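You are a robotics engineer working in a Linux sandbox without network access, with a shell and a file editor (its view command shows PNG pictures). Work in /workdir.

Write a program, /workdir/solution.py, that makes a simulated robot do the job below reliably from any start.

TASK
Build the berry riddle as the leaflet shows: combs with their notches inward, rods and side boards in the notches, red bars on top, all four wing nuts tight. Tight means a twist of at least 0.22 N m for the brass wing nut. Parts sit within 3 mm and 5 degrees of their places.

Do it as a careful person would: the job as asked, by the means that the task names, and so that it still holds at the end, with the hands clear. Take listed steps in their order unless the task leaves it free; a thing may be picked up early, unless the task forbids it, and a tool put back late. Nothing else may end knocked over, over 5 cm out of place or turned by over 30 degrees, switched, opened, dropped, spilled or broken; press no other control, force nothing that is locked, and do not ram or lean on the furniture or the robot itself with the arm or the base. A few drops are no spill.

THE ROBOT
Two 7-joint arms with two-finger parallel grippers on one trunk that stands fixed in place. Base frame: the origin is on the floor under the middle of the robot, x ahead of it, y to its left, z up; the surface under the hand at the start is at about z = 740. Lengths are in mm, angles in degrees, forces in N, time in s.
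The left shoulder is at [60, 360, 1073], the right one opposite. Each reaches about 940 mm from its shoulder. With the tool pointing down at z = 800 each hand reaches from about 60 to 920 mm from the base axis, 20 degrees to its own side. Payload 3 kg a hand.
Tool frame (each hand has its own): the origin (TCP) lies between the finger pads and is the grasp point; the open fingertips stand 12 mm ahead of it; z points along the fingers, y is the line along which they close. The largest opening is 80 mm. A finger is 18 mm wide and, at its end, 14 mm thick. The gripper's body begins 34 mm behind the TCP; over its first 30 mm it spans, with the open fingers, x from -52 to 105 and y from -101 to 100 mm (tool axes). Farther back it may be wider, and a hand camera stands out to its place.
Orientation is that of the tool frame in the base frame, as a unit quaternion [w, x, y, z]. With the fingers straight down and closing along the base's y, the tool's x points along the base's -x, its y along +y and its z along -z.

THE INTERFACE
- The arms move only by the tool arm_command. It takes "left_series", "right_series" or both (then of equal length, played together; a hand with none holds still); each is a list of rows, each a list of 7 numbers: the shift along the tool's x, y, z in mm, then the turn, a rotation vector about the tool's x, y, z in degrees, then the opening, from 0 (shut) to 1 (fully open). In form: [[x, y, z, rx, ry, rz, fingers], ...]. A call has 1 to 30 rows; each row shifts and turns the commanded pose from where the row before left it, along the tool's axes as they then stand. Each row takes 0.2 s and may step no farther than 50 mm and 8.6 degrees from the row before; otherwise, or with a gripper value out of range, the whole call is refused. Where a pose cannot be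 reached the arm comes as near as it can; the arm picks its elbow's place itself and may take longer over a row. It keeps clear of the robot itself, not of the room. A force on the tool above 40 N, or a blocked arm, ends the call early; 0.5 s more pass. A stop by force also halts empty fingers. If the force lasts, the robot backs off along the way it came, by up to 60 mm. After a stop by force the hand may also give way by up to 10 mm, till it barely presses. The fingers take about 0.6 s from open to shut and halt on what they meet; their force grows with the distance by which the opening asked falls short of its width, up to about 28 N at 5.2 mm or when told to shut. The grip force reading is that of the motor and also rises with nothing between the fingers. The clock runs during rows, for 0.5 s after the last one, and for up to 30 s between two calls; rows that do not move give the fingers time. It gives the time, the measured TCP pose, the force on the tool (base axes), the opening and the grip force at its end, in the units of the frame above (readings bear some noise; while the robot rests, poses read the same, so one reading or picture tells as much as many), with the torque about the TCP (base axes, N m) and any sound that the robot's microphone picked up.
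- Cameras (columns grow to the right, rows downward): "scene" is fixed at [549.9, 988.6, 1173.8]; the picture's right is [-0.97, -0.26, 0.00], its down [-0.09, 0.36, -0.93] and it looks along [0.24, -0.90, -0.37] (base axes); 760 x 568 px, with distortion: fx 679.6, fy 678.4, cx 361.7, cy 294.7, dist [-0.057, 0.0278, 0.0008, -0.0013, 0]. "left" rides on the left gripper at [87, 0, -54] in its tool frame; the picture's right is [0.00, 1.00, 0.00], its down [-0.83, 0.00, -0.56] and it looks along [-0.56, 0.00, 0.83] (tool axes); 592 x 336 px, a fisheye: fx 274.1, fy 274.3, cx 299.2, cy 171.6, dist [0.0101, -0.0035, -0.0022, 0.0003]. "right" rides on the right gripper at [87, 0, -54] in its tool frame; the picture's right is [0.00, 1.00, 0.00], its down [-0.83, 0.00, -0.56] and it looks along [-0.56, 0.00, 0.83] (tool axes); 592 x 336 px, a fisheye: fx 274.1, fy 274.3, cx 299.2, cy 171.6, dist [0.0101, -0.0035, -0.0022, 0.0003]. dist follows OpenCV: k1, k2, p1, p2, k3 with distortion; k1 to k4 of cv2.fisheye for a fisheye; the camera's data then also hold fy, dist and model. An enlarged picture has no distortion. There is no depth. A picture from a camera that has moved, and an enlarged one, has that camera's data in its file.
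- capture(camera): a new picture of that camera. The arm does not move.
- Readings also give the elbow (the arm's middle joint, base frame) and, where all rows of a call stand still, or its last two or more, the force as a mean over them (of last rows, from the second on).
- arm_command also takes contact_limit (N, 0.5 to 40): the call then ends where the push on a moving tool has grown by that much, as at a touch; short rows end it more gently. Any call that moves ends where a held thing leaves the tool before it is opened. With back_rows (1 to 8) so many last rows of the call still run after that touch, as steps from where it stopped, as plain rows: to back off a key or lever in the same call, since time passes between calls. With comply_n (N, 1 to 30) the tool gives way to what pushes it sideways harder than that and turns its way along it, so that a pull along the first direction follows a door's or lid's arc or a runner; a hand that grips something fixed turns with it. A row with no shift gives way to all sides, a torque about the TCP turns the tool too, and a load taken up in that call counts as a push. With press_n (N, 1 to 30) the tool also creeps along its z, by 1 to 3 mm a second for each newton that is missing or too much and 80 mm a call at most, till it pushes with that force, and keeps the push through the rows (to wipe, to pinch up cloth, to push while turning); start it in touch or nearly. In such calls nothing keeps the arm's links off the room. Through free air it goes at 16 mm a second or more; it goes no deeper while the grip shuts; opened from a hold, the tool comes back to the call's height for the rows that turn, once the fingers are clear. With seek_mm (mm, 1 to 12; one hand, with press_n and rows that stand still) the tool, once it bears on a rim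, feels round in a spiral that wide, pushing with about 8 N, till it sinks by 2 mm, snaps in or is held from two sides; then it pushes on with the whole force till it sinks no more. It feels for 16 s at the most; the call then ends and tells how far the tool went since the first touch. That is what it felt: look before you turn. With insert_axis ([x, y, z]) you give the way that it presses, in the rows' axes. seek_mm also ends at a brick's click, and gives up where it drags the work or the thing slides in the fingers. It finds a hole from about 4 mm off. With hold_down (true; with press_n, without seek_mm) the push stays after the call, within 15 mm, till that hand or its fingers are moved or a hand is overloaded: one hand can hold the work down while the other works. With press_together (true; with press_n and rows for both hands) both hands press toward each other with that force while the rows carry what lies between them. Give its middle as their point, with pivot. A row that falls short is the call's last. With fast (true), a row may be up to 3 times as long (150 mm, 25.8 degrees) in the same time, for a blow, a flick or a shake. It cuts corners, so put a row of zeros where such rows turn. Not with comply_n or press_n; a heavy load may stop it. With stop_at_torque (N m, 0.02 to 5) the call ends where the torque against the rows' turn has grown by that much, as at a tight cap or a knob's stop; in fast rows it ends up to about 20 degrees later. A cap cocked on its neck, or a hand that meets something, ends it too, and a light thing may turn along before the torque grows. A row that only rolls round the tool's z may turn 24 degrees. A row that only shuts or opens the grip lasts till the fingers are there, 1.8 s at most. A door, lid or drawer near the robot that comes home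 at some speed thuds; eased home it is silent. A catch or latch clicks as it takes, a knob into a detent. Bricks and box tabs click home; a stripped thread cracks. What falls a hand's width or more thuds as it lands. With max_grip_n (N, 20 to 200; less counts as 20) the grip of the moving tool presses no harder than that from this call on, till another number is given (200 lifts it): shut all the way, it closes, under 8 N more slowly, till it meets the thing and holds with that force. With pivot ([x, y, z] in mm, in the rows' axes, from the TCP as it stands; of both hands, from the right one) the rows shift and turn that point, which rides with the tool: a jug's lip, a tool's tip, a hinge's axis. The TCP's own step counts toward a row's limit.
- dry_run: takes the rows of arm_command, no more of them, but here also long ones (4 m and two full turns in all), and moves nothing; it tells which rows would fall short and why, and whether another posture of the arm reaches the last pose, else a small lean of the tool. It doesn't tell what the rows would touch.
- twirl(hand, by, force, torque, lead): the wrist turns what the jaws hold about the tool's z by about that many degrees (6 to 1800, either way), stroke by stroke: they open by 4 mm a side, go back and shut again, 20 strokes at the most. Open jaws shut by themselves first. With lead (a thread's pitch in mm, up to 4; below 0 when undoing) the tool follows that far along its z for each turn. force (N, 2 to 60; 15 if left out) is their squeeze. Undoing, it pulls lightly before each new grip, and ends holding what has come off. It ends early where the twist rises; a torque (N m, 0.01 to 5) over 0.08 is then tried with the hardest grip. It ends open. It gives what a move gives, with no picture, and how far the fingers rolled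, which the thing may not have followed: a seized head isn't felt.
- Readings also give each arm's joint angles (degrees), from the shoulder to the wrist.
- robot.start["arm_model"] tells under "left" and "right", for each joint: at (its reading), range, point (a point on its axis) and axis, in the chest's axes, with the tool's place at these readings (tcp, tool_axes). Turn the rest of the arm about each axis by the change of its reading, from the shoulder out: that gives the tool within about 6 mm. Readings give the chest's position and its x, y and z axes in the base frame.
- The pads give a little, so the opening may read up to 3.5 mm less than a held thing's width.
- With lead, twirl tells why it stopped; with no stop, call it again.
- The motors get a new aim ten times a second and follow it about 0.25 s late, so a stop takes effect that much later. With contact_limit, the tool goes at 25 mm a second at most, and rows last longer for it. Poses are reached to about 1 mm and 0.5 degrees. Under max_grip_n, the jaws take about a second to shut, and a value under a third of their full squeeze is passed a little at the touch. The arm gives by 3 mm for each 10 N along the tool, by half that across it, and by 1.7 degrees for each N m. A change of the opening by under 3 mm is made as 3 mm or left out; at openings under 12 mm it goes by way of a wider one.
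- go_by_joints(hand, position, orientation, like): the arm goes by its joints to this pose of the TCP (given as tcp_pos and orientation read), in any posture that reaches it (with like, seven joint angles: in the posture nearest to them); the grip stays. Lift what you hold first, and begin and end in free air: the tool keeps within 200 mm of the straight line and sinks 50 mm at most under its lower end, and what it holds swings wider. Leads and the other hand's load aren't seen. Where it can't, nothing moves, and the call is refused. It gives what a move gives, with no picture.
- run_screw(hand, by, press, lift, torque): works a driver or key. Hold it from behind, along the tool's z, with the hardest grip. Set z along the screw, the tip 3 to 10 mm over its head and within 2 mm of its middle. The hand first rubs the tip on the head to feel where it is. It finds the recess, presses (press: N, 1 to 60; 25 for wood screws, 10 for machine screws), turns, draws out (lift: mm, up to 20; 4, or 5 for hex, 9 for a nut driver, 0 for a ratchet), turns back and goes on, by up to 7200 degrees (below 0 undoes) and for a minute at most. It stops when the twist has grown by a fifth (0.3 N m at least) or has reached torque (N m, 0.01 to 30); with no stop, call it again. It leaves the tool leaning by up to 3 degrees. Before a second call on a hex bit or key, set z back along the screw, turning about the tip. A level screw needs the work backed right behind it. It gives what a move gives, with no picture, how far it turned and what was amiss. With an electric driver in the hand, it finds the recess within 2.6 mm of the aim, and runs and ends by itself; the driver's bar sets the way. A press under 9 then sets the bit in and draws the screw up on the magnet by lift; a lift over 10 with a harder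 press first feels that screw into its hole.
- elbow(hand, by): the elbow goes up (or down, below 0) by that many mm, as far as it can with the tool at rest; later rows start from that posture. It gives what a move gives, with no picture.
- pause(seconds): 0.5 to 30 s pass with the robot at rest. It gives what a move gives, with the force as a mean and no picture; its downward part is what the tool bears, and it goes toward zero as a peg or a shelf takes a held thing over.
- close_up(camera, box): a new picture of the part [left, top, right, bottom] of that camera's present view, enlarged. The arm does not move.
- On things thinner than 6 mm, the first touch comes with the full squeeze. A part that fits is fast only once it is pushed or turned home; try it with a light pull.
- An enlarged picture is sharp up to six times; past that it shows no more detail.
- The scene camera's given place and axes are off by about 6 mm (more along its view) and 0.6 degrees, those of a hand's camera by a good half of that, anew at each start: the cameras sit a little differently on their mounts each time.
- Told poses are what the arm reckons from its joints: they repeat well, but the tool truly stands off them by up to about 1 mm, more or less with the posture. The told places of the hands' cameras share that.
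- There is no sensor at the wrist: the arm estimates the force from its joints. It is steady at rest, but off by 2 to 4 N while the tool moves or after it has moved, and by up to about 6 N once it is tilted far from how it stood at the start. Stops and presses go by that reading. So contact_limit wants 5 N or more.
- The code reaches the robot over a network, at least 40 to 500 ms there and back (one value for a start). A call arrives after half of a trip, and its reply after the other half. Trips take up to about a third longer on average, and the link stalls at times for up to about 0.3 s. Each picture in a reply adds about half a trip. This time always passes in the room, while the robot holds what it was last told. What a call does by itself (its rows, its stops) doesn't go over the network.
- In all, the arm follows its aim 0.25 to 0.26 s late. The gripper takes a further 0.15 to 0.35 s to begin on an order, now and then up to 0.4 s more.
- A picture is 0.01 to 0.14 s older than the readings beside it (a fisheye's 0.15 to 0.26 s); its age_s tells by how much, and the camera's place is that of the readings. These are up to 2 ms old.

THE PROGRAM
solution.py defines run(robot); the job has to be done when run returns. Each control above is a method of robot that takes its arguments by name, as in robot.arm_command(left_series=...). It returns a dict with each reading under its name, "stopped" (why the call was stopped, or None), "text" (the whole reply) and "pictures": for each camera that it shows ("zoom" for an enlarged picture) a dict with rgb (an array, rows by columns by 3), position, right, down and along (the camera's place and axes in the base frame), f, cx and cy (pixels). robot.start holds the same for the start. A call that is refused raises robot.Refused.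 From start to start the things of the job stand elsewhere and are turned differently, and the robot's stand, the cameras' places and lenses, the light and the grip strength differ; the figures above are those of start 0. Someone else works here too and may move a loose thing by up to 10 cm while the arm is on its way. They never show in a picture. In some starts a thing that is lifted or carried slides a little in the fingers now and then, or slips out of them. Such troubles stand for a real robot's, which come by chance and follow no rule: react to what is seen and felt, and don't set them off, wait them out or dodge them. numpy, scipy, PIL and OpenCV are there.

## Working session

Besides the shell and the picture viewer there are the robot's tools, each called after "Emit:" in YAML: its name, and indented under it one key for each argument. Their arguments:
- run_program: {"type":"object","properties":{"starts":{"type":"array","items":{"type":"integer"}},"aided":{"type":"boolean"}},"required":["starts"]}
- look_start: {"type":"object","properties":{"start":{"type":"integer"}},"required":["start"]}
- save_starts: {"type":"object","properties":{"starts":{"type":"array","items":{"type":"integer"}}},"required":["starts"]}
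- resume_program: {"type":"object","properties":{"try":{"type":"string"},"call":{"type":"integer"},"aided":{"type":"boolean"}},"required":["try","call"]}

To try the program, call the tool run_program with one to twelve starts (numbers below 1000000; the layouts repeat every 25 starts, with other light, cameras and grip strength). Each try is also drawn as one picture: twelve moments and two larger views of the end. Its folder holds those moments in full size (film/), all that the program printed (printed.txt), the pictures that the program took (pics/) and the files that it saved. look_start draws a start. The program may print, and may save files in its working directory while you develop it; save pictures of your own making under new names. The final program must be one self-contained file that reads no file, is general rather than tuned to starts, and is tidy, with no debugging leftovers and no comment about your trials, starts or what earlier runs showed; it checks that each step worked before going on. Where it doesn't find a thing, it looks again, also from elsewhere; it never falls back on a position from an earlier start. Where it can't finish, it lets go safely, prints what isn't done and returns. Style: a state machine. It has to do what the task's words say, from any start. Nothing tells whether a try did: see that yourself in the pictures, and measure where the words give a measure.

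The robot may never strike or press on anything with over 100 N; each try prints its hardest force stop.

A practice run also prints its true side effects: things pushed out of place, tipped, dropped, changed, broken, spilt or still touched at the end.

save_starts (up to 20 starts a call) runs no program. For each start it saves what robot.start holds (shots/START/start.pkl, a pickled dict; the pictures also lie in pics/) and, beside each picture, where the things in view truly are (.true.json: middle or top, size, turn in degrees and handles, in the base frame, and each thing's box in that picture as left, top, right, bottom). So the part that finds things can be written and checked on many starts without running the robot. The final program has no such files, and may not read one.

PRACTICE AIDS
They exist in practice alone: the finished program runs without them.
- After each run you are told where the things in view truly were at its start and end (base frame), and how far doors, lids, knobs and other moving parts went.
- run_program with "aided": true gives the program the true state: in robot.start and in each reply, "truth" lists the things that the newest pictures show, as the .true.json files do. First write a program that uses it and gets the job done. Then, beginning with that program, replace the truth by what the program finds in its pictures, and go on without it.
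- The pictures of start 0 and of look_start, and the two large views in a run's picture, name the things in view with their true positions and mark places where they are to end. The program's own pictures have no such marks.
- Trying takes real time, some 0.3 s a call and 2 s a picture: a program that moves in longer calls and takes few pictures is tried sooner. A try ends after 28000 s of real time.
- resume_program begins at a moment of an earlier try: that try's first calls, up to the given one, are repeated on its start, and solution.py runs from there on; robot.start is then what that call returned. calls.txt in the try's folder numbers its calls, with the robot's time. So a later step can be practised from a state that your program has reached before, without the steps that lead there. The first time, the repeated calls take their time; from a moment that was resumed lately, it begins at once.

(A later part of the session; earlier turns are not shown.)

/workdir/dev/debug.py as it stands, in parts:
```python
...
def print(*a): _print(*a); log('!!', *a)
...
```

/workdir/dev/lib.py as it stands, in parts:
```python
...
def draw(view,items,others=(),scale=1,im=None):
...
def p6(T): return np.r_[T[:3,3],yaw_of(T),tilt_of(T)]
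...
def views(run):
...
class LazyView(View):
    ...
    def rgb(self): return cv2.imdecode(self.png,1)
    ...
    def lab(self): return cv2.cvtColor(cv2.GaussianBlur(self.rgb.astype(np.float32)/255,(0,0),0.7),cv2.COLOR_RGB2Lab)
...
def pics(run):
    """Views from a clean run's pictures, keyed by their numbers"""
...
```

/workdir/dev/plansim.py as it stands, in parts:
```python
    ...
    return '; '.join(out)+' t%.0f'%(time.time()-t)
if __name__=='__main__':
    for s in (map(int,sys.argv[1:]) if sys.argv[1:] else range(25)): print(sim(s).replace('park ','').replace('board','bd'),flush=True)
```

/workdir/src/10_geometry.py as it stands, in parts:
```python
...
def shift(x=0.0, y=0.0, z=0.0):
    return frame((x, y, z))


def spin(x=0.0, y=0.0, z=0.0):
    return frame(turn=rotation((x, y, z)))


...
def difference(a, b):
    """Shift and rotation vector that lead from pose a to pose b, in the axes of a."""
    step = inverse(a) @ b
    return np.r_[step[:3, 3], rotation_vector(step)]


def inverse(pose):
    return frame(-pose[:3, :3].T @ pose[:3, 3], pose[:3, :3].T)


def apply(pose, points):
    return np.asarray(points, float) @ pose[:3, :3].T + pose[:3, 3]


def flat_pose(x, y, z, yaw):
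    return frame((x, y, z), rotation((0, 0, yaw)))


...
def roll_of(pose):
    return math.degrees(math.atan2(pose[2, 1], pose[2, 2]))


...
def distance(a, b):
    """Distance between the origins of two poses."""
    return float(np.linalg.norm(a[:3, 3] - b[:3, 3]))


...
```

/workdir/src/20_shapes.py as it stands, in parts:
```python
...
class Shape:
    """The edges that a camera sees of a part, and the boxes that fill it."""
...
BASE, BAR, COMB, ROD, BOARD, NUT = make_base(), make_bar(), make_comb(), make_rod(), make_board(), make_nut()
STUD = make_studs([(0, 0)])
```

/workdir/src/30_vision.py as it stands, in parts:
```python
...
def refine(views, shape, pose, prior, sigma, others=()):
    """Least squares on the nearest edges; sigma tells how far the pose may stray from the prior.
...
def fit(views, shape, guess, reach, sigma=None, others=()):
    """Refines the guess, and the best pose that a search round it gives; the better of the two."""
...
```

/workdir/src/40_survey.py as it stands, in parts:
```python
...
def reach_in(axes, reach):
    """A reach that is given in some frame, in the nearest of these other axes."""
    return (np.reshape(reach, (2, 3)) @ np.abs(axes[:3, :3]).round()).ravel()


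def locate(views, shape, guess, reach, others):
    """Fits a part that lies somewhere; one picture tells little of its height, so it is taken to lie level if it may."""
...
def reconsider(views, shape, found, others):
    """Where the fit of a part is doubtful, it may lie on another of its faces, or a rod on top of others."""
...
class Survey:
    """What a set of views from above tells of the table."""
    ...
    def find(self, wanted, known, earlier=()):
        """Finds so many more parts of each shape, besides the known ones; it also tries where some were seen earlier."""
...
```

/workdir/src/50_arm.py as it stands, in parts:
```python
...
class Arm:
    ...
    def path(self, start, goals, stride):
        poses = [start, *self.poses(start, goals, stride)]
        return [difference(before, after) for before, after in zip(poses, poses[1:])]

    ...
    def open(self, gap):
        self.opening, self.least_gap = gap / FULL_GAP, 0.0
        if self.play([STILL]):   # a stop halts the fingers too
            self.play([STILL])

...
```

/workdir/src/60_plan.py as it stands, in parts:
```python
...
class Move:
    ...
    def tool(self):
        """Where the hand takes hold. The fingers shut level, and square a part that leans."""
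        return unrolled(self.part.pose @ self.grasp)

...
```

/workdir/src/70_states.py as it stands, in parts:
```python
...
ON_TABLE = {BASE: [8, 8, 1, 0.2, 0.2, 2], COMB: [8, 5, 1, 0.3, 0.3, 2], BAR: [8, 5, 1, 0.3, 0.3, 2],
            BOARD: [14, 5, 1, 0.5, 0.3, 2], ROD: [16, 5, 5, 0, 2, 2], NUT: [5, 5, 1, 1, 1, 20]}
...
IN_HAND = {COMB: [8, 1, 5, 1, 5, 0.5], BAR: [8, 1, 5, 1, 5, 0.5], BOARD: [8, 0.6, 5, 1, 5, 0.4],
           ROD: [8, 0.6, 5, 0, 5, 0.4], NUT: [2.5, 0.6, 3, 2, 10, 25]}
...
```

View /tmp/a.png

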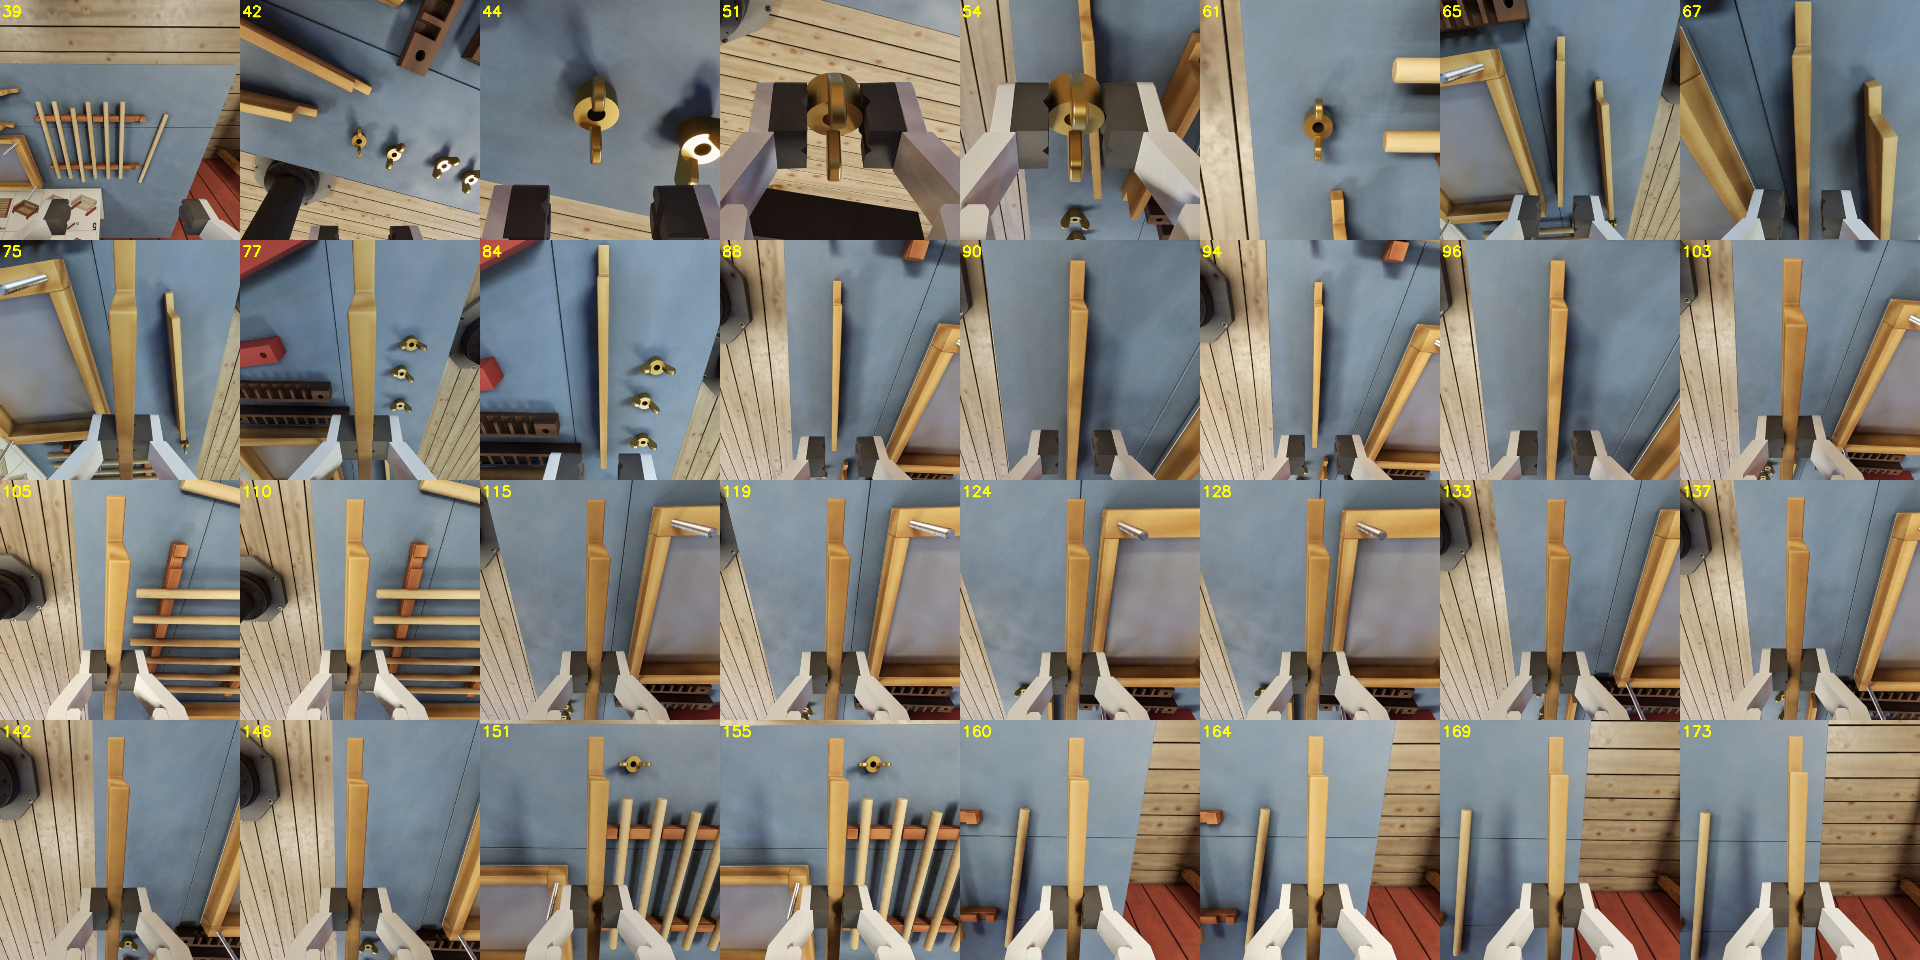

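```bash
cd /workdir && grep -n "BOARD\b" src/20_shapes.py | head; sed -n '/^def board/,/^$/p' src/20_shapes.py; cat > /tmp/e.py <<'EOF'
from lib import *
out,get=pics('039_start124')
vs=[get(k,h) for k,h in zip((30,32,36,39),('right','right','left','left'))]
S=Survey(vs); base=S.find({BASE:1},[]); parts=S.find({BOARD:2,ROD:7,NUT:4,COMB:2,BAR:2},base)
for p in parts:
    if p.shape is BOARD: print(p6(p.pose),roll_of(p.pose))
b=min((p for p in parts if p.shape is BOARD),key=lambda p:p.pose[0,3]); pose=b.pose
others=[p.solid for p in base]
ims=[]
for k,r in ((88,1),(90,.5),(94,1),(96,.5)):
    v=get(k,'left',20); reach=np.array(ON_TABLE[BOARD])*r
    near=locate([v],BOARD,pose,reach,others); far=locate([v],BOARD,pose,reach*3,others)
    f=reconsider([v],BOARD,far if far.support>near.support+.25 else near,others)
    print(k,'near',round(near.support,2),near.points,p6(near.pose),'far',round(far.support,2),p6(far.pose),'rec',round(f.support,2),f.points,p6(f.pose),roll_of(f.pose))
    pose=f.pose; ims.append(draw(v,[(BOARD,pose)]))
cv2.imwrite('/tmp/a.png',np.hstack(ims))
EOF
./py /tmp/e.py; sed -n 85,125p runs/039_start124/calls.txt | tr '\n' ';'
```

```text
212:BASE, BAR, COMB, ROD, BOARD, NUT = make_base(), make_bar(), make_comb(), make_rod(), make_board(), make_nut()
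left 0.29 [841.63 -16.81 739.73  91.4    0.  ]
right 0.17 [841.09 -16.26 740.01  91.29   0.  ]
[699.33 -28.51 740.    83.23   0.  ] -2.6413846693022975e-10
[635.54  16.15 739.99  95.68   0.  ] -2.9293208803535502e-08
88 near 0.99 287 [634.85  16.03 740.    95.76   0.  ] far 0.99 [634.85  16.03 740.    95.76   0.  ] rec 0.99 287 [634.85  16.03 740.    95.76   0.  ] -2.9553184792518776e-08
90 near 0.57 142 [634.55  16.06 740.31  95.77   0.41] far 0.93 [634.51  16.07 744.17  95.72   0.64] rec 0.93 223 [634.51  16.07 744.17  95.72   0.64] -0.5336614913537981
94 near 0.97 278 [634.64  15.88 744.85  95.75   0.49] far 0.95 [634.58  15.94 747.1   95.74   0.59] rec 0.97 278 [634.64  15.88 744.85  95.75   0.49] -0.4362672159866673
96 near 0.92 229 [634.34  16.36 745.41  95.7    0.46] far 0.92 [635.    16.49 747.66  95.74   1.53] rec 0.92 229 [634.34  16.36 745.41  95.7    0.46] -0.4237817320510664
85 183.0 s arm_command;86 183.2 s close_up;87 184.8 s arm_command;88 187.5 s arm_command;89 189.6 s arm_command;90 189.8 s close_up;91 191.4 s arm_command;92 194.1 s arm_command;93 197.9 s arm_command;94 198.2 s close_up;95 199.9 s arm_command;96 202.7 s arm_command;97 204.9 s arm_command;98 205.0 s close_up;99 206.7 s arm_command;100 209.6 s arm_command;101 211.8 s arm_command;102 212.0 s close_up;103 213.7 s arm_command;104 216.4 s arm_command;105 218.6 s arm_command;106 218.8 s close_up;107 220.4 s arm_command;108 223.3 s arm_command;109 225.7 s arm_command;110 225.8 s close_up;111 227.5 s arm_command;112 230.3 s arm_command;113 232.5 s arm_command;114 232.7 s close_up;115 234.3 s arm_command;116 237.1 s arm_command;117 239.3 s arm_command;118 239.5 s close_up;119 241.2 s arm_command;120 244.0 s arm_command;121 246.1 s arm_command;122 246.3 s close_up;123 247.9 s arm_command;124 250.7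 s arm_command;125 255.2 s arm_command;
```

View /tmp/a.png

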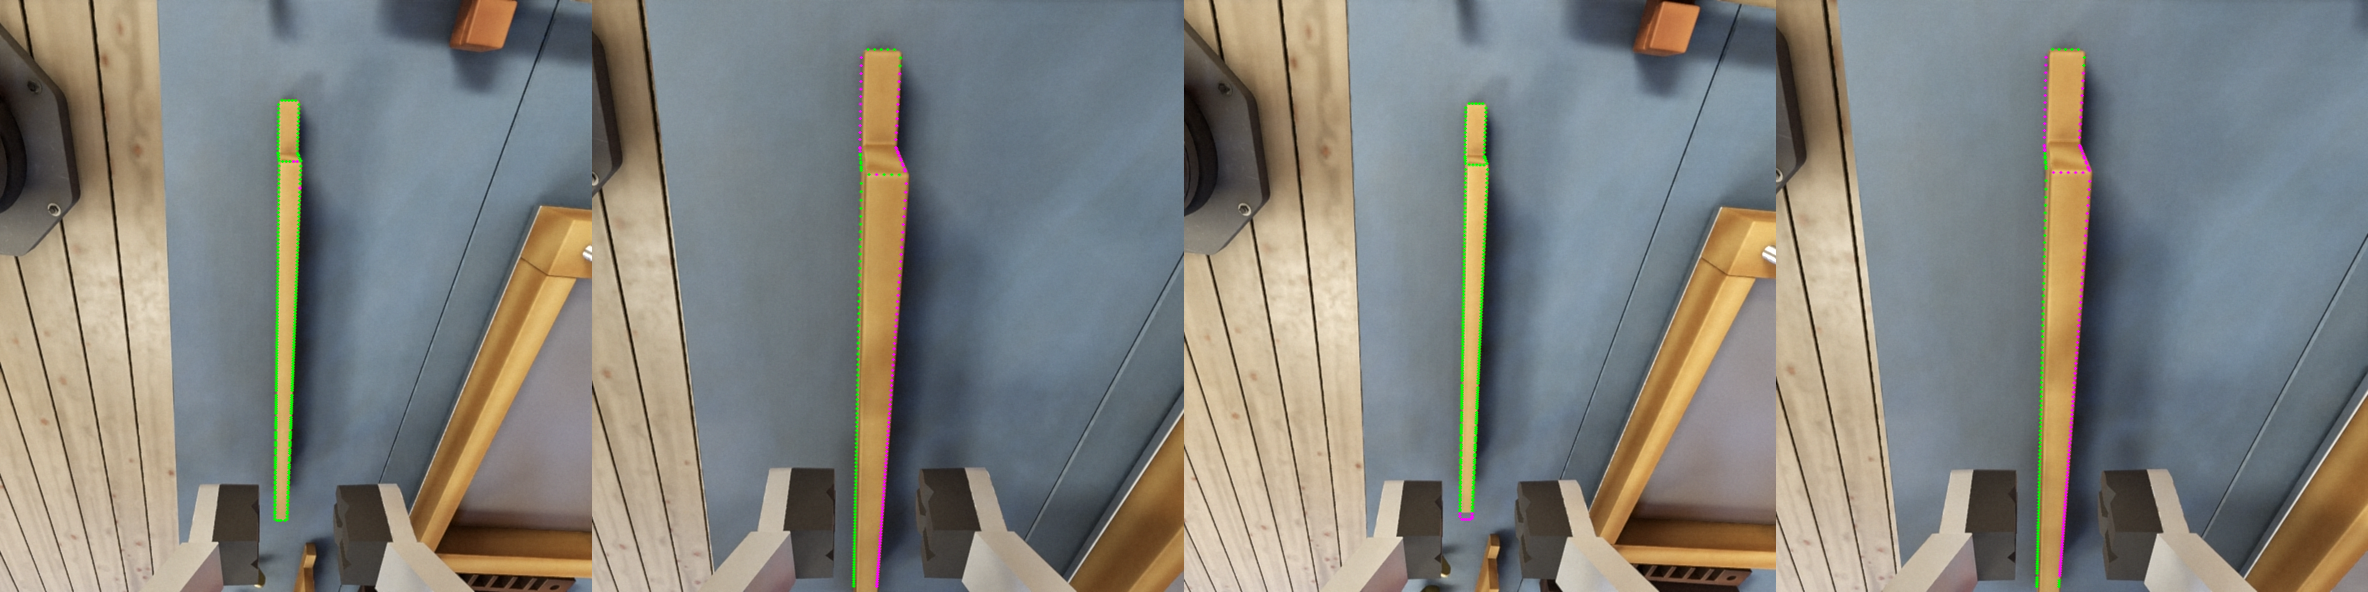

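```bash
cd /workdir && sed -n 95,215p src/30_vision.py; cat > /tmp/e.py <<'EOF'
from lib import *
out,get=pics('039_start124')
v=get(90,'left',20); T=flat_pose(634.85,16.03,740,95.76)
a=draw(v,[(BOARD,T)],scale=4)[100:1100,900:1450]; b=draw(v,[(BOARD,flat_pose(634.51,16.07,744.17,95.72))],scale=4)[100:1100,900:1450]
c=cv2.resize(v.rgb[:,:,::-1],None,fx=4,fy=4,interpolation=cv2.INTER_NEAREST)[100:1100,900:1450]
cv2.imwrite('/tmp/a.png',np.hstack([a,b,c]))
print(v.f); print(v.lab[250,255:325].round().astype(int).T)
EOF
./py /tmp/e.py
```

```text
        self.on_outline = outward[keep].any(1)

    def moved(self, pose, camera=None):
        """How far each point lies across its edge, in pixels, with the shape at this pose."""
        return ((self.view.project(apply(pose, self.points), camera)[0] - self.pixels) * self.normals).sum(1)

    def slopes(self, pose):
        return np.stack([(self.moved(pose @ offset(step)) - self.moved(pose)) / 0.02 for step in 0.02 * np.eye(6)], 1)

    def strengths(self, reach):
        """Colour change at each whole pixel from -reach to reach across the edges."""
        across = np.arange(-reach - 1, reach + 2)[None, :, None, None] * self.normals[:, None, None]
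        along = np.array([-1.5, 0, 1.5])[None, None, :, None] * (self.normals[:, ::-1] * [1, -1])[:, None, None]
        colours = sample(self.view.lab, self.pixels[:, None, None] + across + along).mean(2)
        return np.linalg.norm((colours[:, 2:] - colours[:, :-2]) * [0.6, 1, 1], axis=2)

    def trust(self, reach):
        """An edge of the outline counts for little unless the part's colour lies within it."""
        if self.shape is BASE or not self.shape.colour:
            return np.ones((len(self.pixels), 2 * reach + 1), np.float32)
        within = self.pixels[:, None] + (np.arange(-reach, reach + 1) - 2.0)[None, :, None] * self.normals[:, None]
        share = sample(self.view.colours[self.shape.colour].view(np.uint8) * 255, within) / 255
        return np.where(self.on_outline[:, None], 0.25 + 0.75 * share, 1.0).astype(np.float32)

    def peaks(self, reach):
        """The place and the weight of the likeliest edge within reach of each point."""
        strength = self.strengths(reach + 1)
        left, middle, right = strength[:, :-2], strength[:, 1:-1], strength[:, 2:]
        place = np.arange(-reach, reach + 1) + 0.5 * (right - left) / np.maximum(2 * middle - left - right, 1e-3)
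        clear = ((middle >= left) & (middle > right) & (middle > 1.5)) * middle ** 2 / (middle ** 2 + 25) * self.trust(reach)
        best = np.argmax(clear * np.sqrt(middle) * np.exp(-np.clip(place / reach, -9, 9) ** 2), axis=1)
        rows = np.arange(len(best))
        return np.clip(place[rows, best], -reach - 1, reach + 1), clear[rows, best]


@dataclasses.dataclass
class Fit:
    pose: np.ndarray
    support: float = 0.0   # the share of the visible edge points that the pictures bear out
    points: int = 0        # and their number


def scans_of(views, shape, pose, others):
    return [scan for scan in (Scan(view, shape, pose, others) for view in views) if len(scan.points)]


def search(views, shape, pose, reach, others=()):
    """The pose within reach (mm and degrees, in the shape's axes) whose edges lie best on the pictures'."""
    scans = scans_of(views, shape, pose, others)
    if not scans:
        return pose
    slopes = [scan.slopes(pose) * reach for scan in scans]
    half = int(np.clip(np.percentile(np.abs(np.concatenate(slopes)).sum(1), 90), 5, 70))
    strength = np.concatenate([scan.strengths(half) for scan in scans])
    strength *= strength >= ndimage.maximum_filter1d(strength, 3, axis=1)
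    strength = strength ** 2 / (strength ** 2 + 64) * np.concatenate([scan.trust(half) for scan in scans])
    slopes, random = np.concatenate(slopes), np.random.default_rng(0)
    # The few points that tell of some direction (the ends of a rod, say) count for more.
    weights = (slopes @ np.linalg.inv(slopes.T @ slopes + 100 * np.eye(6)) * slopes).sum(1)
    weights = np.minimum(weights / max(weights.mean(), 1e-9), 12) + 0.5
    chance = np.minimum(300 * weights / weights.sum(), 1)
    thin = random.random(len(chance)) < chance
    strength, slopes, weights = strength[thin], slopes[thin].astype(np.float32), (weights / chance)[thin]
    rows, weights = np.arange(len(slopes), dtype=np.int32) * (2 * half + 1), np.float32(weights / weights.sum())
    guesses = random.uniform(-1, 1, (2500, 6))
    guesses[0] = 0
    for width in (0.12, 0.06, 0.03, 0.015):
        blur = np.maximum(0.9, 0.7 * width * np.linalg.norm(slopes, axis=1))[:, None]
        score = strength.copy()
        for step in range(1, min(half, int(2 * np.percentile(blur, 90)) + 1) + 1):
            fade = np.exp(-0.5 * (step / blur) ** 2)
            score[:, step:] = np.maximum(score[:, step:], strength[:, :-step] * fade)
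            score[:, :-step] = np.maximum(score[:, :-step], strength[:, step:] * fade)
        score[:, [0, -1]] = score.mean(1, keepdims=True)
        places = np.clip(guesses.astype(np.float32) @ slopes.T + half + 0.5, 0, 2 * half).astype(np.int32)
        total = score.ravel()[places + rows] @ weights - 0.004 * (guesses ** 2 * (np.array(reach) > 0)).sum(1)
        best = guesses[np.argsort(-total)[:30]]
        leaps = np.repeat(best[:5], 100, 0)
        leaps[np.arange(500), random.integers(0, 6, 500) * (np.arange(500) % 2)] = random.uniform(-1, 1, 500)
        guesses = np.concatenate([best, leaps, np.repeat(best, 30, 0) + random.normal(0, width, (900, 6))])
    return pose @ offset(best[0] * reach)


def robust(misses, scale):
    return 1 / (1 + (misses / scale) ** 2) ** 2


def refine(views, shape, pose, prior, sigma, others=()):
    """Least squares on the nearest edges; sigma tells how far the pose may stray from the prior.

    A seventh unknown takes up the fraction of a pixel by which blur widens or narrows the outline.
    """
    stiffness = 1 / np.maximum(np.r_[sigma, 0.5], 1e-4) ** 2
    result = Fit(pose)
    for reach, scale in ((4, 2.5), (3, 1.5), (2, 1.0)):
        scans = scans_of(views, shape, pose, others)
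        if not scans:
            return Fit(pose)
        slopes = np.concatenate([np.c_[scan.slopes(pose), scan.on_outline] for scan in scans])
        places, weights = (np.concatenate(column) for column in zip(*(scan.peaks(reach) for scan in scans)))
        strayed, step = np.r_[-difference(pose, prior), 0], np.zeros(7)
        for _ in range(5):
            weighted = slopes.T * weights * robust(places - slopes @ step, scale)
            step = np.linalg.solve(weighted @ slopes + np.diag(stiffness), weighted @ places - stiffness * strayed)
        pose = pose @ offset(step[:6])
        hits = (np.abs(places - slopes @ step) < 1.2) & (weights > 0.2)
        result = Fit(pose, float(hits.mean()), int(hits.sum()))
    return result


def fit(views, shape, guess, reach, sigma=None, others=()):
    """Refines the guess, and the best pose that a search round it gives; the better of the two."""
    reach = np.array(reach, float)
    sigma = reach if sigma is None else sigma
    near, far = (refine(views, shape, pose, guess, sigma, others) for pose in (guess, search(views, shape, guess, reach, others)))
    best = near if near.support > far.support and near.points > 0.8 * far.points else far
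    if shape is COMB and 0.35 < best.support < 0.85:   # it fits fairly well one notch off
        for pose in [best.pose @ shift(step) for step in (-ROD_SPACING, ROD_SPACING)]:
            other = refine(views, shape, pose, pose, sigma, others)
            best = other if other.support > best.support + 0.08 else best
    return best
left 0.29 [841.63 -16.81 739.73  91.4    0.  ]
right 0.17 [841.09 -16.26 740.01  91.29   0.  ]
446.5
[[ 45  45  46  46  45  45  45  45  45  45  45  45  48  54  59  58  56  59  65  68  68  66  65  65  65  66  66  66  65  65  65  64  64  64  64  63  63  62  61  61  61  62  62  62  61  62  62  62  61
   61  61  61  60  59  55  48  36  22  14  13  13  14  15  15  16  17  17  17  18  19]
 [ -2  -2  -1  -2  -2  -2  -2  -2  -2  -3  -2   0   3   6   7   8   8   8   7   6   6   6   6   6   7   7   7   7   7   8   7   8   8   8   8   8   9  10  10  10  10  10  10   9  10  10  10  10  10
   10  10  10  11  11  12  11  10   7   4   3   2   1   0   1   1   1   1   2   1   2]
 [ -2  -2  -2  -2  -3  -3  -3  -2  -2  -2   0   6  15  25  32  35  37  38  39  39  40  40  40  40  40  40  40  40  40  40  40  40  40  40  40  40  40  40  40  40  40  40  40  41  40  40  40  40  41
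   41  41  41  41  40  37  31  22  10  -1  -6  -7  -7  -7  -7  -8  -8  -9  -9 -10 -10]]
```

View /tmp/a.png

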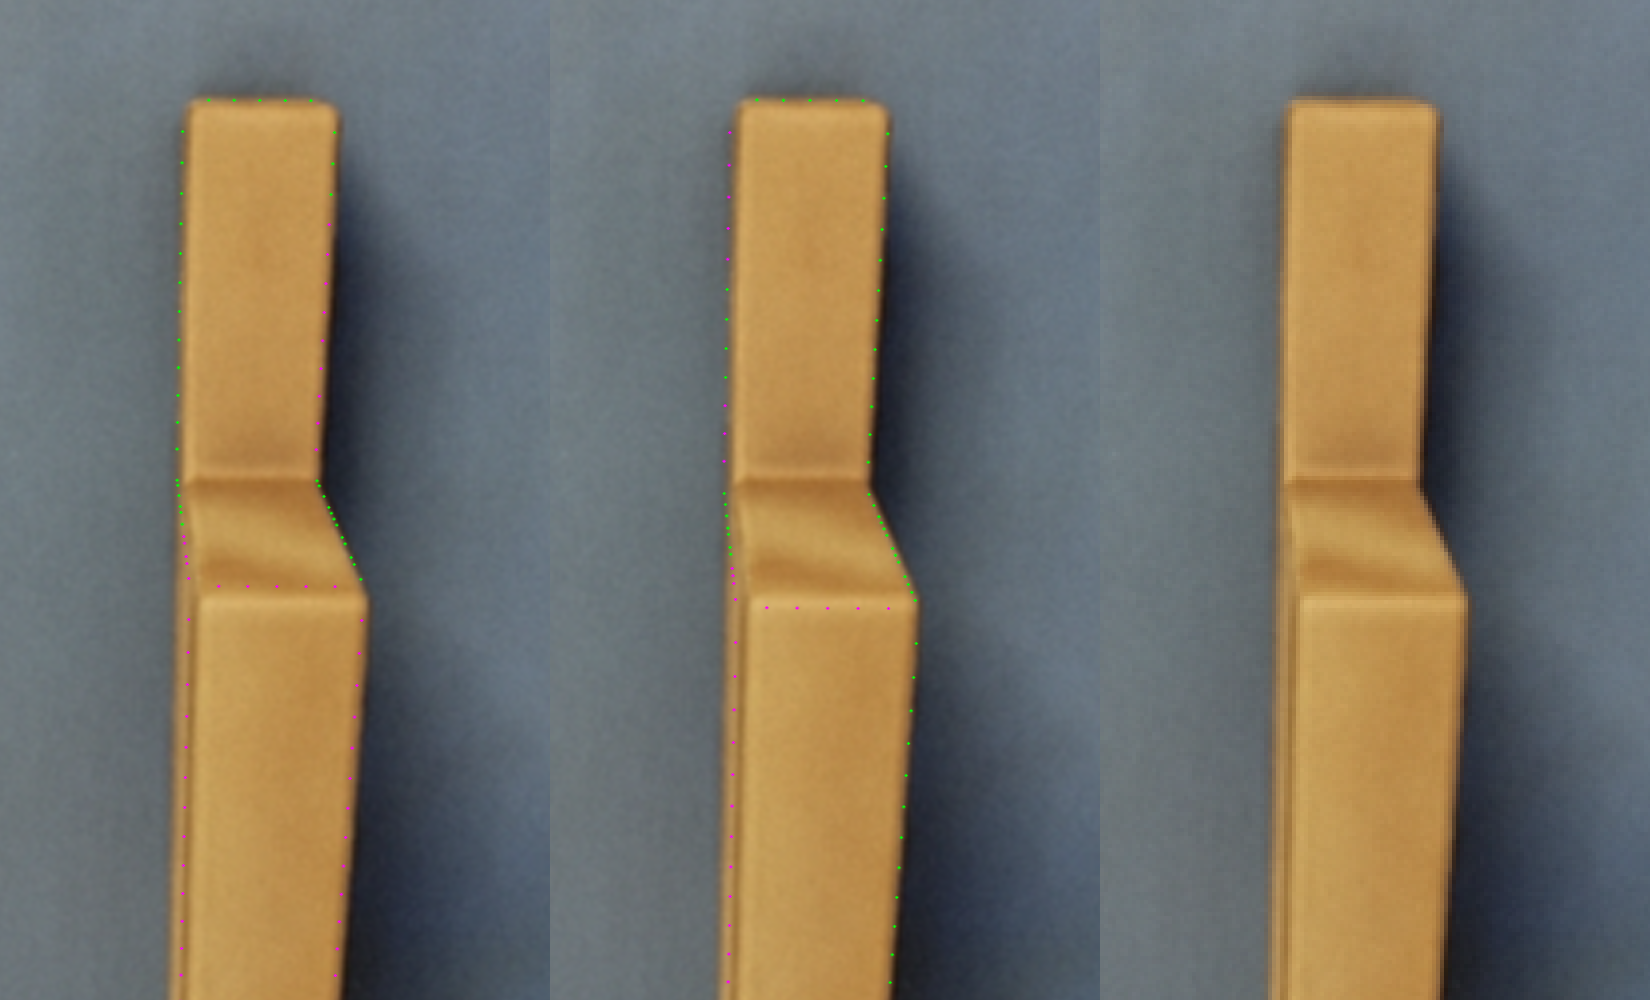

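```bash
cd /workdir && sed -n 215,260p src/30_vision.py; sed -n '/^def make_board/,/^def make_nut/p' src/20_shapes.py; sed -n '/def outline/,/^$/p' src/20_shapes.py; cat > /tmp/e.py <<'EOF'
from lib import *
out,get=pics('039_start124')
v=get(90,'left',20); T=flat_pose(634.85,16.03,740,95.76)
print({k:difference(np.eye(4),c) for k,c in v.corrections.items()})
for k in (88,90,94,96):
    v=get(k,'left',20)
    print(k,'eye',apply(inverse(T),v.pose[:3,3]))
    for roll in (-2,-1,0,1,2):
        f=fit([v],BOARD,T@spin(x=roll),[3,2,.03,.1,0,1]); print('  ',roll,round(f.support,2),f.points,difference(T,f.pose))
EOF
./py /tmp/e.py
```

```text
    return best


def calibrate_camera(views, shape, start, fits):
    """Finds how a hand's camera truly sits, from a thing on the table seen with the hand turned several ways.

    The unknowns are the camera's correction, the thing's place and a small error of the arm in each view.
    It gives the thing's pose and the largest of those errors.
    """
    corrections, hand = views[0].corrections, views[0].hand
    sigma = np.r_[[5] * 3, [0.7] * 3, 100, 100, 0.5, 100, ([0.25] * 3 + [0.03] * 3) * len(views)]
    values = np.r_[difference(np.eye(4), corrections[hand]), np.zeros(len(sigma) - 6)]

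    def poses(values, index):
        return (shift(*values[6:9]) @ start @ spin(z=values[9]),
                views[index].told @ offset(values[10 + 6 * index:][:6]) @ offset(values[:6]))

    in_camera = [inverse(view.pose) @ found.pose for view, found in zip(views, fits)]
    for reach, scales in ((3, (30, 10, 4, 2)), (3, (2, 1.5)), (2, (1, 1))):
        scans = [Scan(view, shape, view.pose @ pose, ()) for view, pose in zip(views, in_camera)]
        peaks = [scan.peaks(reach) for scan in scans]
        for scale in scales:
            information, pull = np.diag(1 / sigma ** 2), -values / sigma ** 2
            for index, (scan, (places, weights)) in enumerate(zip(scans, peaks)):
                now = scan.moved(*poses(values, index))
                used = np.r_[:10, 10 + 6 * index + np.arange(6)]
                slopes = np.stack([(scan.moved(*poses(values + step, index)) - now) / 0.01
                                   for step in 0.01 * np.eye(len(values))[used]], 1)
                weighted = slopes.T * weights * robust(places - now, scale)
                information[np.ix_(used, used)] += weighted @ slopes
                pull[used] += weighted @ (places - now)
            values = values + np.linalg.solve(information, pull)
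        in_camera = [inverse(camera) @ pose for pose, camera in (poses(values, index) for index in range(len(views)))]
    corrections[hand] = offset(values[:6])
    return poses(values, 0)[0], np.abs(values[10:].reshape(-1, 6)[:, :3]).max()


def make_board():
    shape = Shape("board", "wood", 1.5)
    profile = [(ROD_HALF, 0), (ROD_HALF, TENON_HEIGHT), (105.25, TENON_HEIGHT), (105.25, BOARD_HEIGHT)]
    profile += [(-x, z) for x, z in profile[::-1]]
    corners = np.array([(x, 0, z) for x, z in profile], float)
    faces = [unit(np.cross(Y, b - a)) for a, b in zip(corners, np.roll(corners, -1, 0))]
    for i, face in enumerate(faces):
        for s in (-1, 1):
            shape.line(corners[i] + 4 * s * Y, corners[(i + 1) % len(corners)] + 4 * s * Y, face, s * Y)
        if np.cross(faces[i - 1], face) @ Y < -0.5:
            for _ in range(3):
                shape.line(corners[i] - 4 * Y, corners[i] + 4 * Y, faces[i - 1], face)
    shape.solid(box(-ROD_HALF, ROD_HALF, -4, 4, 0, TENON_HEIGHT))
    shape.solid(box(-105.25, 105.25, -4, 4, 0, BOARD_HEIGHT))
    return shape


def make_nut():
    def outline(self, eye):
        """Points and tangents of the edges that face the eye, and for those on the outline the way out."""
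        points, tangents, face, other = self.edges.transpose(1, 0, 2)
        sight = unit(eye - points)
        a, b = (face * sight).sum(1), (other * sight).sum(1)
        outward = (face + other) * (np.minimum(a, b) < 0)[:, None]
        keep = np.maximum(a, b) > 0.08 if self.creases else a * b < 0
        found = [(points[keep], tangents[keep], outward[keep])]
        centres, axes, radius = self.rounds[:, :3], self.rounds[:, 3:6], self.rounds[:, 6:]
        to_eye = eye - centres
        to_eye -= axes * (to_eye * axes).sum(1, keepdims=True)
        cos = np.minimum(radius / np.maximum(np.linalg.norm(to_eye, axis=1, keepdims=True), 1e-6), 1)
        for side in (-1, 1):
            out = unit(to_eye) * cos + side * np.cross(axes, unit(to_eye)) * np.sqrt(1 - cos ** 2)
            keep = cos[:, 0] < 0.7
            found.append(((centres + radius * out)[keep], axes[keep], out[keep]))
        points, tangents, outward = (np.concatenate(column) for column in zip(*found))
        seen = ~rays_blocked(eye, points, self.cores)
        return points[seen], tangents[seen], outward[seen]

left 0.29 [841.63 -16.81 739.73  91.4    0.  ]
right 0.17 [841.09 -16.26 740.01  91.29   0.  ]
{'left': array([-6.89,  0.43, -3.29,  0.3 ,  0.35, -0.2 ]), 'right': array([ 2.45,  1.08,  5.16, -0.29, -0.17, -0.5 ])}
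88 eye [126.25   6.52 202.47]
   -2 0.89 260 [ 0.03 -1.53  0.05 -1.96  0.    0.07]
   -1 0.99 288 [-0.01 -0.84  0.01 -0.91  0.    0.1 ]
   0 0.99 287 [-0.01 -0.02 -0.   -0.03 -0.    0.01]
   1 0.94 274 [ 0.02  0.63  0.01  0.93  0.   -0.02]
   2 0.9 260 [ 0.05  1.33  0.04  1.99 -0.    0.01]
90 eye [125.39   6.91 122.87]
   -2 0.8 201 [-0.07 -1.15  0.04 -1.92  0.    0.14]
   -1 0.6 150 [ 0.04 -0.18  0.   -1.13 -0.   -0.03]
   0 0.43 106 [ 0.05  0.56 -0.   -0.02  0.    0.01]
   1 0.68 169 [-0.83  0.88  0.01  0.96  0.   -0.38]
   2 0.61 154 [ 0.04  0.92  0.03  1.98  0.   -0.01]
94 eye [126.61   7.78 202.58]
   -2 0.94 269 [-0.17 -1.2   0.04 -1.94  0.    0.07]
   -1 0.98 281 [-0.2  -0.21  0.   -0.94  0.    0.02]
   0 0.98 282 [-0.2   0.39 -0.   -0.03 -0.   -0.04]
   1 0.9 267 [-0.16  1.04  0.02  0.93  0.   -0.06]
   2 0.85 252 [-0.14  1.75  0.06  1.99  0.   -0.03]
96 eye [126.45   7.19 127.28]
   -2 0.8 208 [ 0.16 -1.18  0.04 -1.95  0.    0.14]
   -1 0.59 154 [ 0.25 -0.17  0.   -1.13 -0.   -0.02]
   0 0.48 125 [-0.17  0.52  0.   -0.12  0.   -0.24]
   1 0.71 182 [-0.29  0.16  0.    0.9   0.   -0.03]
   2 0.65 169 [-0.28  1.45  0.05  1.98  0.01 -0.35]
```

```bash
cd /workdir && ls runs | sed 's/_start.*//' | uniq -c | tail -8 | tr '\n' ';'; cat > /tmp/f.py <<'EOF'
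from lib import *
import inspect,textwrap,collections
old=Shape.outline
src=open('/workdir/src/20_shapes.py').read(); i=src.index('    def outline'); j=src.index('\n\n',i)
code=textwrap.dedent(src[i:j]).replace("keep = np.maximum(a, b) > 0.08 if self.creases else a * b < 0","keep = (a * b < 0) | self.creases & (np.maximum(a, b) > 0.08)")
exec(code); new=outline
if __name__=='__main__':
    out,get=pics('039_start124'); T=flat_pose(634.85,16.03,740,95.76)
    for o in (old,new):
        Shape.outline=o
        for k in (88,90,94,96):
            v=get(k,'left',20); r=np.array(ON_TABLE[BOARD])/2
            f=locate([v],BOARD,T,r,[]); g=locate([v],BOARD,T,3*r,[]); print(k,round(f.support,2),f.points,difference(T,f.pose),round(g.support,2),difference(T,g.pose))
        for k in (103,105,115,160):
            v=get(k,'left',8); held=inverse(get(96,'left').tool@shift(z=32))@T
            f=fit([v],BOARD,v.tool@held@shift(z=4),reach_in(held,IN_HAND[BOARD])); print(k,round(f.support,2),f.points,difference(v.tool@held,f.pose))
EOF
./py /tmp/f.py; grep -n "creases" src/*.py
```

```text
     10 032;      8 033;     12 034;      9 035;      1 036;     12 037;     12 038;     12 039;left 0.29 [841.63 -16.81 739.73  91.4    0.  ]
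right 0.17 [841.09 -16.26 740.01  91.29   0.  ]
88 0.99 287 [-0.01 -0.   -0.   -0.   -0.    0.  ] 0.99 [-0.01 -0.   -0.   -0.   -0.    0.  ]
90 0.57 142 [ 0.06  0.29  0.31 -0.41  0.01  0.01] 0.93 [ 0.07  0.33  4.17 -0.54  0.35 -0.04]
94 0.98 283 [-0.22  0.41  0.   -0.   -0.   -0.04] 0.97 [-0.21  0.41  0.   -0.   -0.   -0.04]
96 0.42 111 [ 0.27  0.58 -0.   -0.    0.    0.01] 0.93 [ 0.33  0.35  4.34 -0.54  0.32 -0.04]
103 0.75 124 [-0.56  1.31 10.36 -1.06  2.91  0.09]
105 0.7 123 [-0.58  1.35 10.81 -1.09  3.04  0.06]
115 0.75 126 [-2.08  1.04  8.63 -1.26  3.01  0.16]
160 0.77 117 [-6.46  0.61 13.13 -1.31 11.22  0.27]
88 1.0 255 [-0.24 -0.45 -0.   -0.   -0.    0.02] 1.0 [-0.24 -0.45 -0.   -0.   -0.    0.02]
90 0.85 312 [-0.39 -0.39  0.    0.   -0.    0.01] 0.86 [-0.39 -0.39  0.    0.   -0.    0.01]
94 0.99 250 [-0.43 -0.27 -0.    0.   -0.    0.02] 0.99 [-0.43 -0.27 -0.    0.   -0.    0.02]
96 0.86 332 [-0.28 -0.45  0.    0.   -0.    0.01] 0.86 [-0.28 -0.45  0.    0.   -0.    0.01]
103 0.82 205 [-0.92  1.01 -1.07  0.84 -0.1   0.18]
105 0.88 229 [-0.93  1.1  -0.3   0.78  0.12  0.13]
115 0.93 230 [-2.42  1.01  0.96  0.74  2.41  0.14]
160 0.92 203 [-7.19  0.52  5.71  0.17 11.19  0.11]
src/20_shapes.py:22:    def __init__(self, name, colour, spacing, creases=True):
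src/20_shapes.py:23:        self.name, self.colour, self.spacing, self.creases = name, colour, spacing, creases
src/20_shapes.py:91:        keep = np.maximum(a, b) > 0.08 if self.creases else a * b < 0
src/20_shapes.py:160:    shape = Shape("rod", "wood", 1.5, creases=False)
```

```bash
cd /workdir && cat > /tmp/g.py <<'EOF'
import sys; sys.path.insert(0,'/tmp')
from f import *
res=collections.defaultdict(list)
for run in sys.argv[1:]:
    V=views(run); cor={k:difference(np.eye(4),c) for k,c in V[max(V)].corrections.items()}
    print(run,{k:c[0].round(1) for k,c in cor.items()},flush=True)
    for n,v in V.items():
        if v.state not in('PICK','AIM','ENTER','PARK','TIGHTEN') or not v.fits: continue
        seen=set()
        for shape,pose in v.fits:
            if shape in seen or shape in (ROD,BASE): continue
            seen.add(shape)
            held=v.held is not None and shape.name==v.part
            if shape is STUD: reach=np.array([3.5,3.5,0,0,0,0])
            elif held: reach=reach_in(inverse(v.tool)@pose,IN_HAND[shape])
            elif v.state=='TIGHTEN': reach=np.array([.5,.5,3,0,0,25])
            elif shape is COMB and v.state=='AIM': reach=np.array([.5,.5,.2,0,0,0])
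            else: reach=np.array(ON_TABLE[shape])/2
            others=[] if held else [(SH[s].boxes,p) for s,p in v.parts if not (SH[s] is shape and distance(p,pose)<12) and not(shape is STUD and SH[s] is BASE)]
            o=[]
            for f in (old,new):
                Shape.outline=f; o.append(refine([v],shape,pose,pose,reach,others))
            d=difference(o[0].pose,o[1].pose)
            res[shape.name,'held' if held else v.state].append(np.r_[o[0].support,o[1].support,o[0].points,o[1].points,d])
        v.__dict__.pop('lab',None); v.__dict__.pop('rgb',None); v.__dict__.pop('colours',None)
for k,r in sorted(res.items()):
    r=np.array(r); print(k,len(r),'support',r[:,:2].mean(0),'p5',np.percentile(r[:,:2],5,axis=0),'n',r[:,2:4].mean(0).round(),'mean',r[:,4:].mean(0),'p95',np.percentile(abs(r[:,4:]),95,axis=0),'max',abs(r[:,4:7]).max(0))
EOF
time ./py /tmp/g.py $(ls runs | grep -E '^038_')
```

```text
038_start100 {'left': np.float64(1.9), 'right': np.float64(0.6)}
038_start112 {'left': np.float64(1.5), 'right': np.float64(2.9)}
038_start113 {'left': np.float64(1.4), 'right': np.float64(3.1)}
038_start114 {'left': np.float64(-3.9), 'right': np.float64(2.6)}
038_start115 {'left': np.float64(0.2), 'right': np.float64(1.1)}
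038_start116 {'left': np.float64(-1.4), 'right': np.float64(-4.6)}
038_start117 {'left': np.float64(-1.7), 'right': np.float64(-0.1)}
038_start118 {'left': np.float64(-2.6), 'right': np.float64(-3.1)}
038_start119 {'left': np.float64(3.8), 'right': np.float64(0.3)}
038_start120 {'left': np.float64(-2.2), 'right': np.float64(0.1)}
038_start121 {'left': np.float64(0.3), 'right': np.float64(-0.6)}
038_start122 {'left': np.float64(2.4), 'right': np.float64(-1.0)}
('bar', 'PICK') 48 support [0.98 0.98] p5 [0.94 0.94] n [242. 242.] mean [0. 0. 0. 0. 0. 0.] p95 [0. 0. 0. 0. 0. 0.] max [0. 0. 0.]
('bar', 'held') 101 support [0.92 0.92] p5 [0.83 0.83] n [146. 146.] mean [0. 0. 0. 0. 0. 0.] p95 [0. 0. 0. 0. 0. 0.] max [0. 0. 0.]
('board', 'PARK') 24 support [1. 1.] p5 [0.99 0.98] n [312. 310.] mean [ 0.05  0.   -0.07  0.   -0.01 -0.  ] p95 [0.48 0.01 0.24 0.01 0.05 0.  ] max [0.64 0.11 0.39]
('board', 'PICK') 98 support [0.99 0.98] p5 [0.95 0.96] n [263. 256.] mean [ 0.08  0.01 -0.04 -0.   -0.    0.  ] p95 [0.67 0.17 0.24 0.04 0.06 0.02] max [0.95 0.21 0.35]
('board', 'held') 120 support [0.95 0.94] p5 [0.88 0.86] n [149. 150.] mean [ 0.11 -0.   -0.36 -0.    0.1   0.  ] p95 [0.61 0.06 1.63 0.05 0.67 0.03] max [1.37 0.15 2.01]
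('comb', 'AIM') 108 support [0.77 0.77] p5 [0.61 0.61] n [147. 150.] mean [-0.   -0.01 -0.   -0.    0.   -0.  ] p95 [0.   0.01 0.   0.   0.   0.  ] max [0.03 0.17 0.05]
('comb', 'PARK') 2 support [0.97 0.97] p5 [0.97 0.97] n [452. 452.] mean [0. 0. 0. 0. 0. 0.] p95 [0. 0. 0. 0. 0. 0.] max [0. 0. 0.]
('comb', 'PICK') 56 support [0.92 0.92] p5 [0.83 0.83] n [364. 365.] mean [-0.01 -0.   -0.02  0.    0.   -0.  ] p95 [0.15 0.01 0.22 0.   0.06 0.  ] max [0.25 0.01 0.36]
('comb', 'held') 78 support [0.77 0.77] p5 [0.66 0.66] n [171. 171.] mean [0. 0. 0. 0. 0. 0.] p95 [0. 0. 0. 0. 0. 0.] max [0. 0. 0.]
('nut', 'PARK') 16 support [0.85 0.84] p5 [0.71 0.71] n [121. 120.] mean [ 0.    0.   -0.01  0.01 -0.    0.  ] p95 [0.03 0.06 0.05 0.29 0.03 0.1 ] max [0.04 0.06 0.07]
('nut', 'PICK') 128 support [0.87 0.86] p5 [0.71 0.73] n [104. 104.] mean [-0.    0.   -0.02 -0.   -0.   -0.  ] p95 [0.11 0.07 0.13 0.21 0.04 0.18] max [0.67 0.2  0.26]
('nut', 'TIGHTEN') 102 support [0.65 0.65] p5 [0.51 0.5 ] n [91. 93.] mean [ 0.01 -0.   -0.01  0.    0.    0.  ] p95 [0.14 0.03 0.11 0.   0.   0.17] max [0.48 0.25 0.17]
('nut', 'held') 224 support [0.7  0.72] p5 [0.56 0.56] n [80. 83.] mean [ 0.    0.   -0.1   0.02 -0.01 -0.01] p95 [0.5  0.1  0.37 0.48 0.31 0.27] max [1.03 0.53 2.89]
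('stud', 'AIM') 123 support [0.63 0.63] p5 [0. 0.] n [39. 39.] mean [0. 0. 0. 0. 0. 0.] p95 [0. 0. 0. 0. 0. 0.] max [0. 0. 0.]
real	0m57.763s
user	0m54.987s
sys	0m1.077s
```

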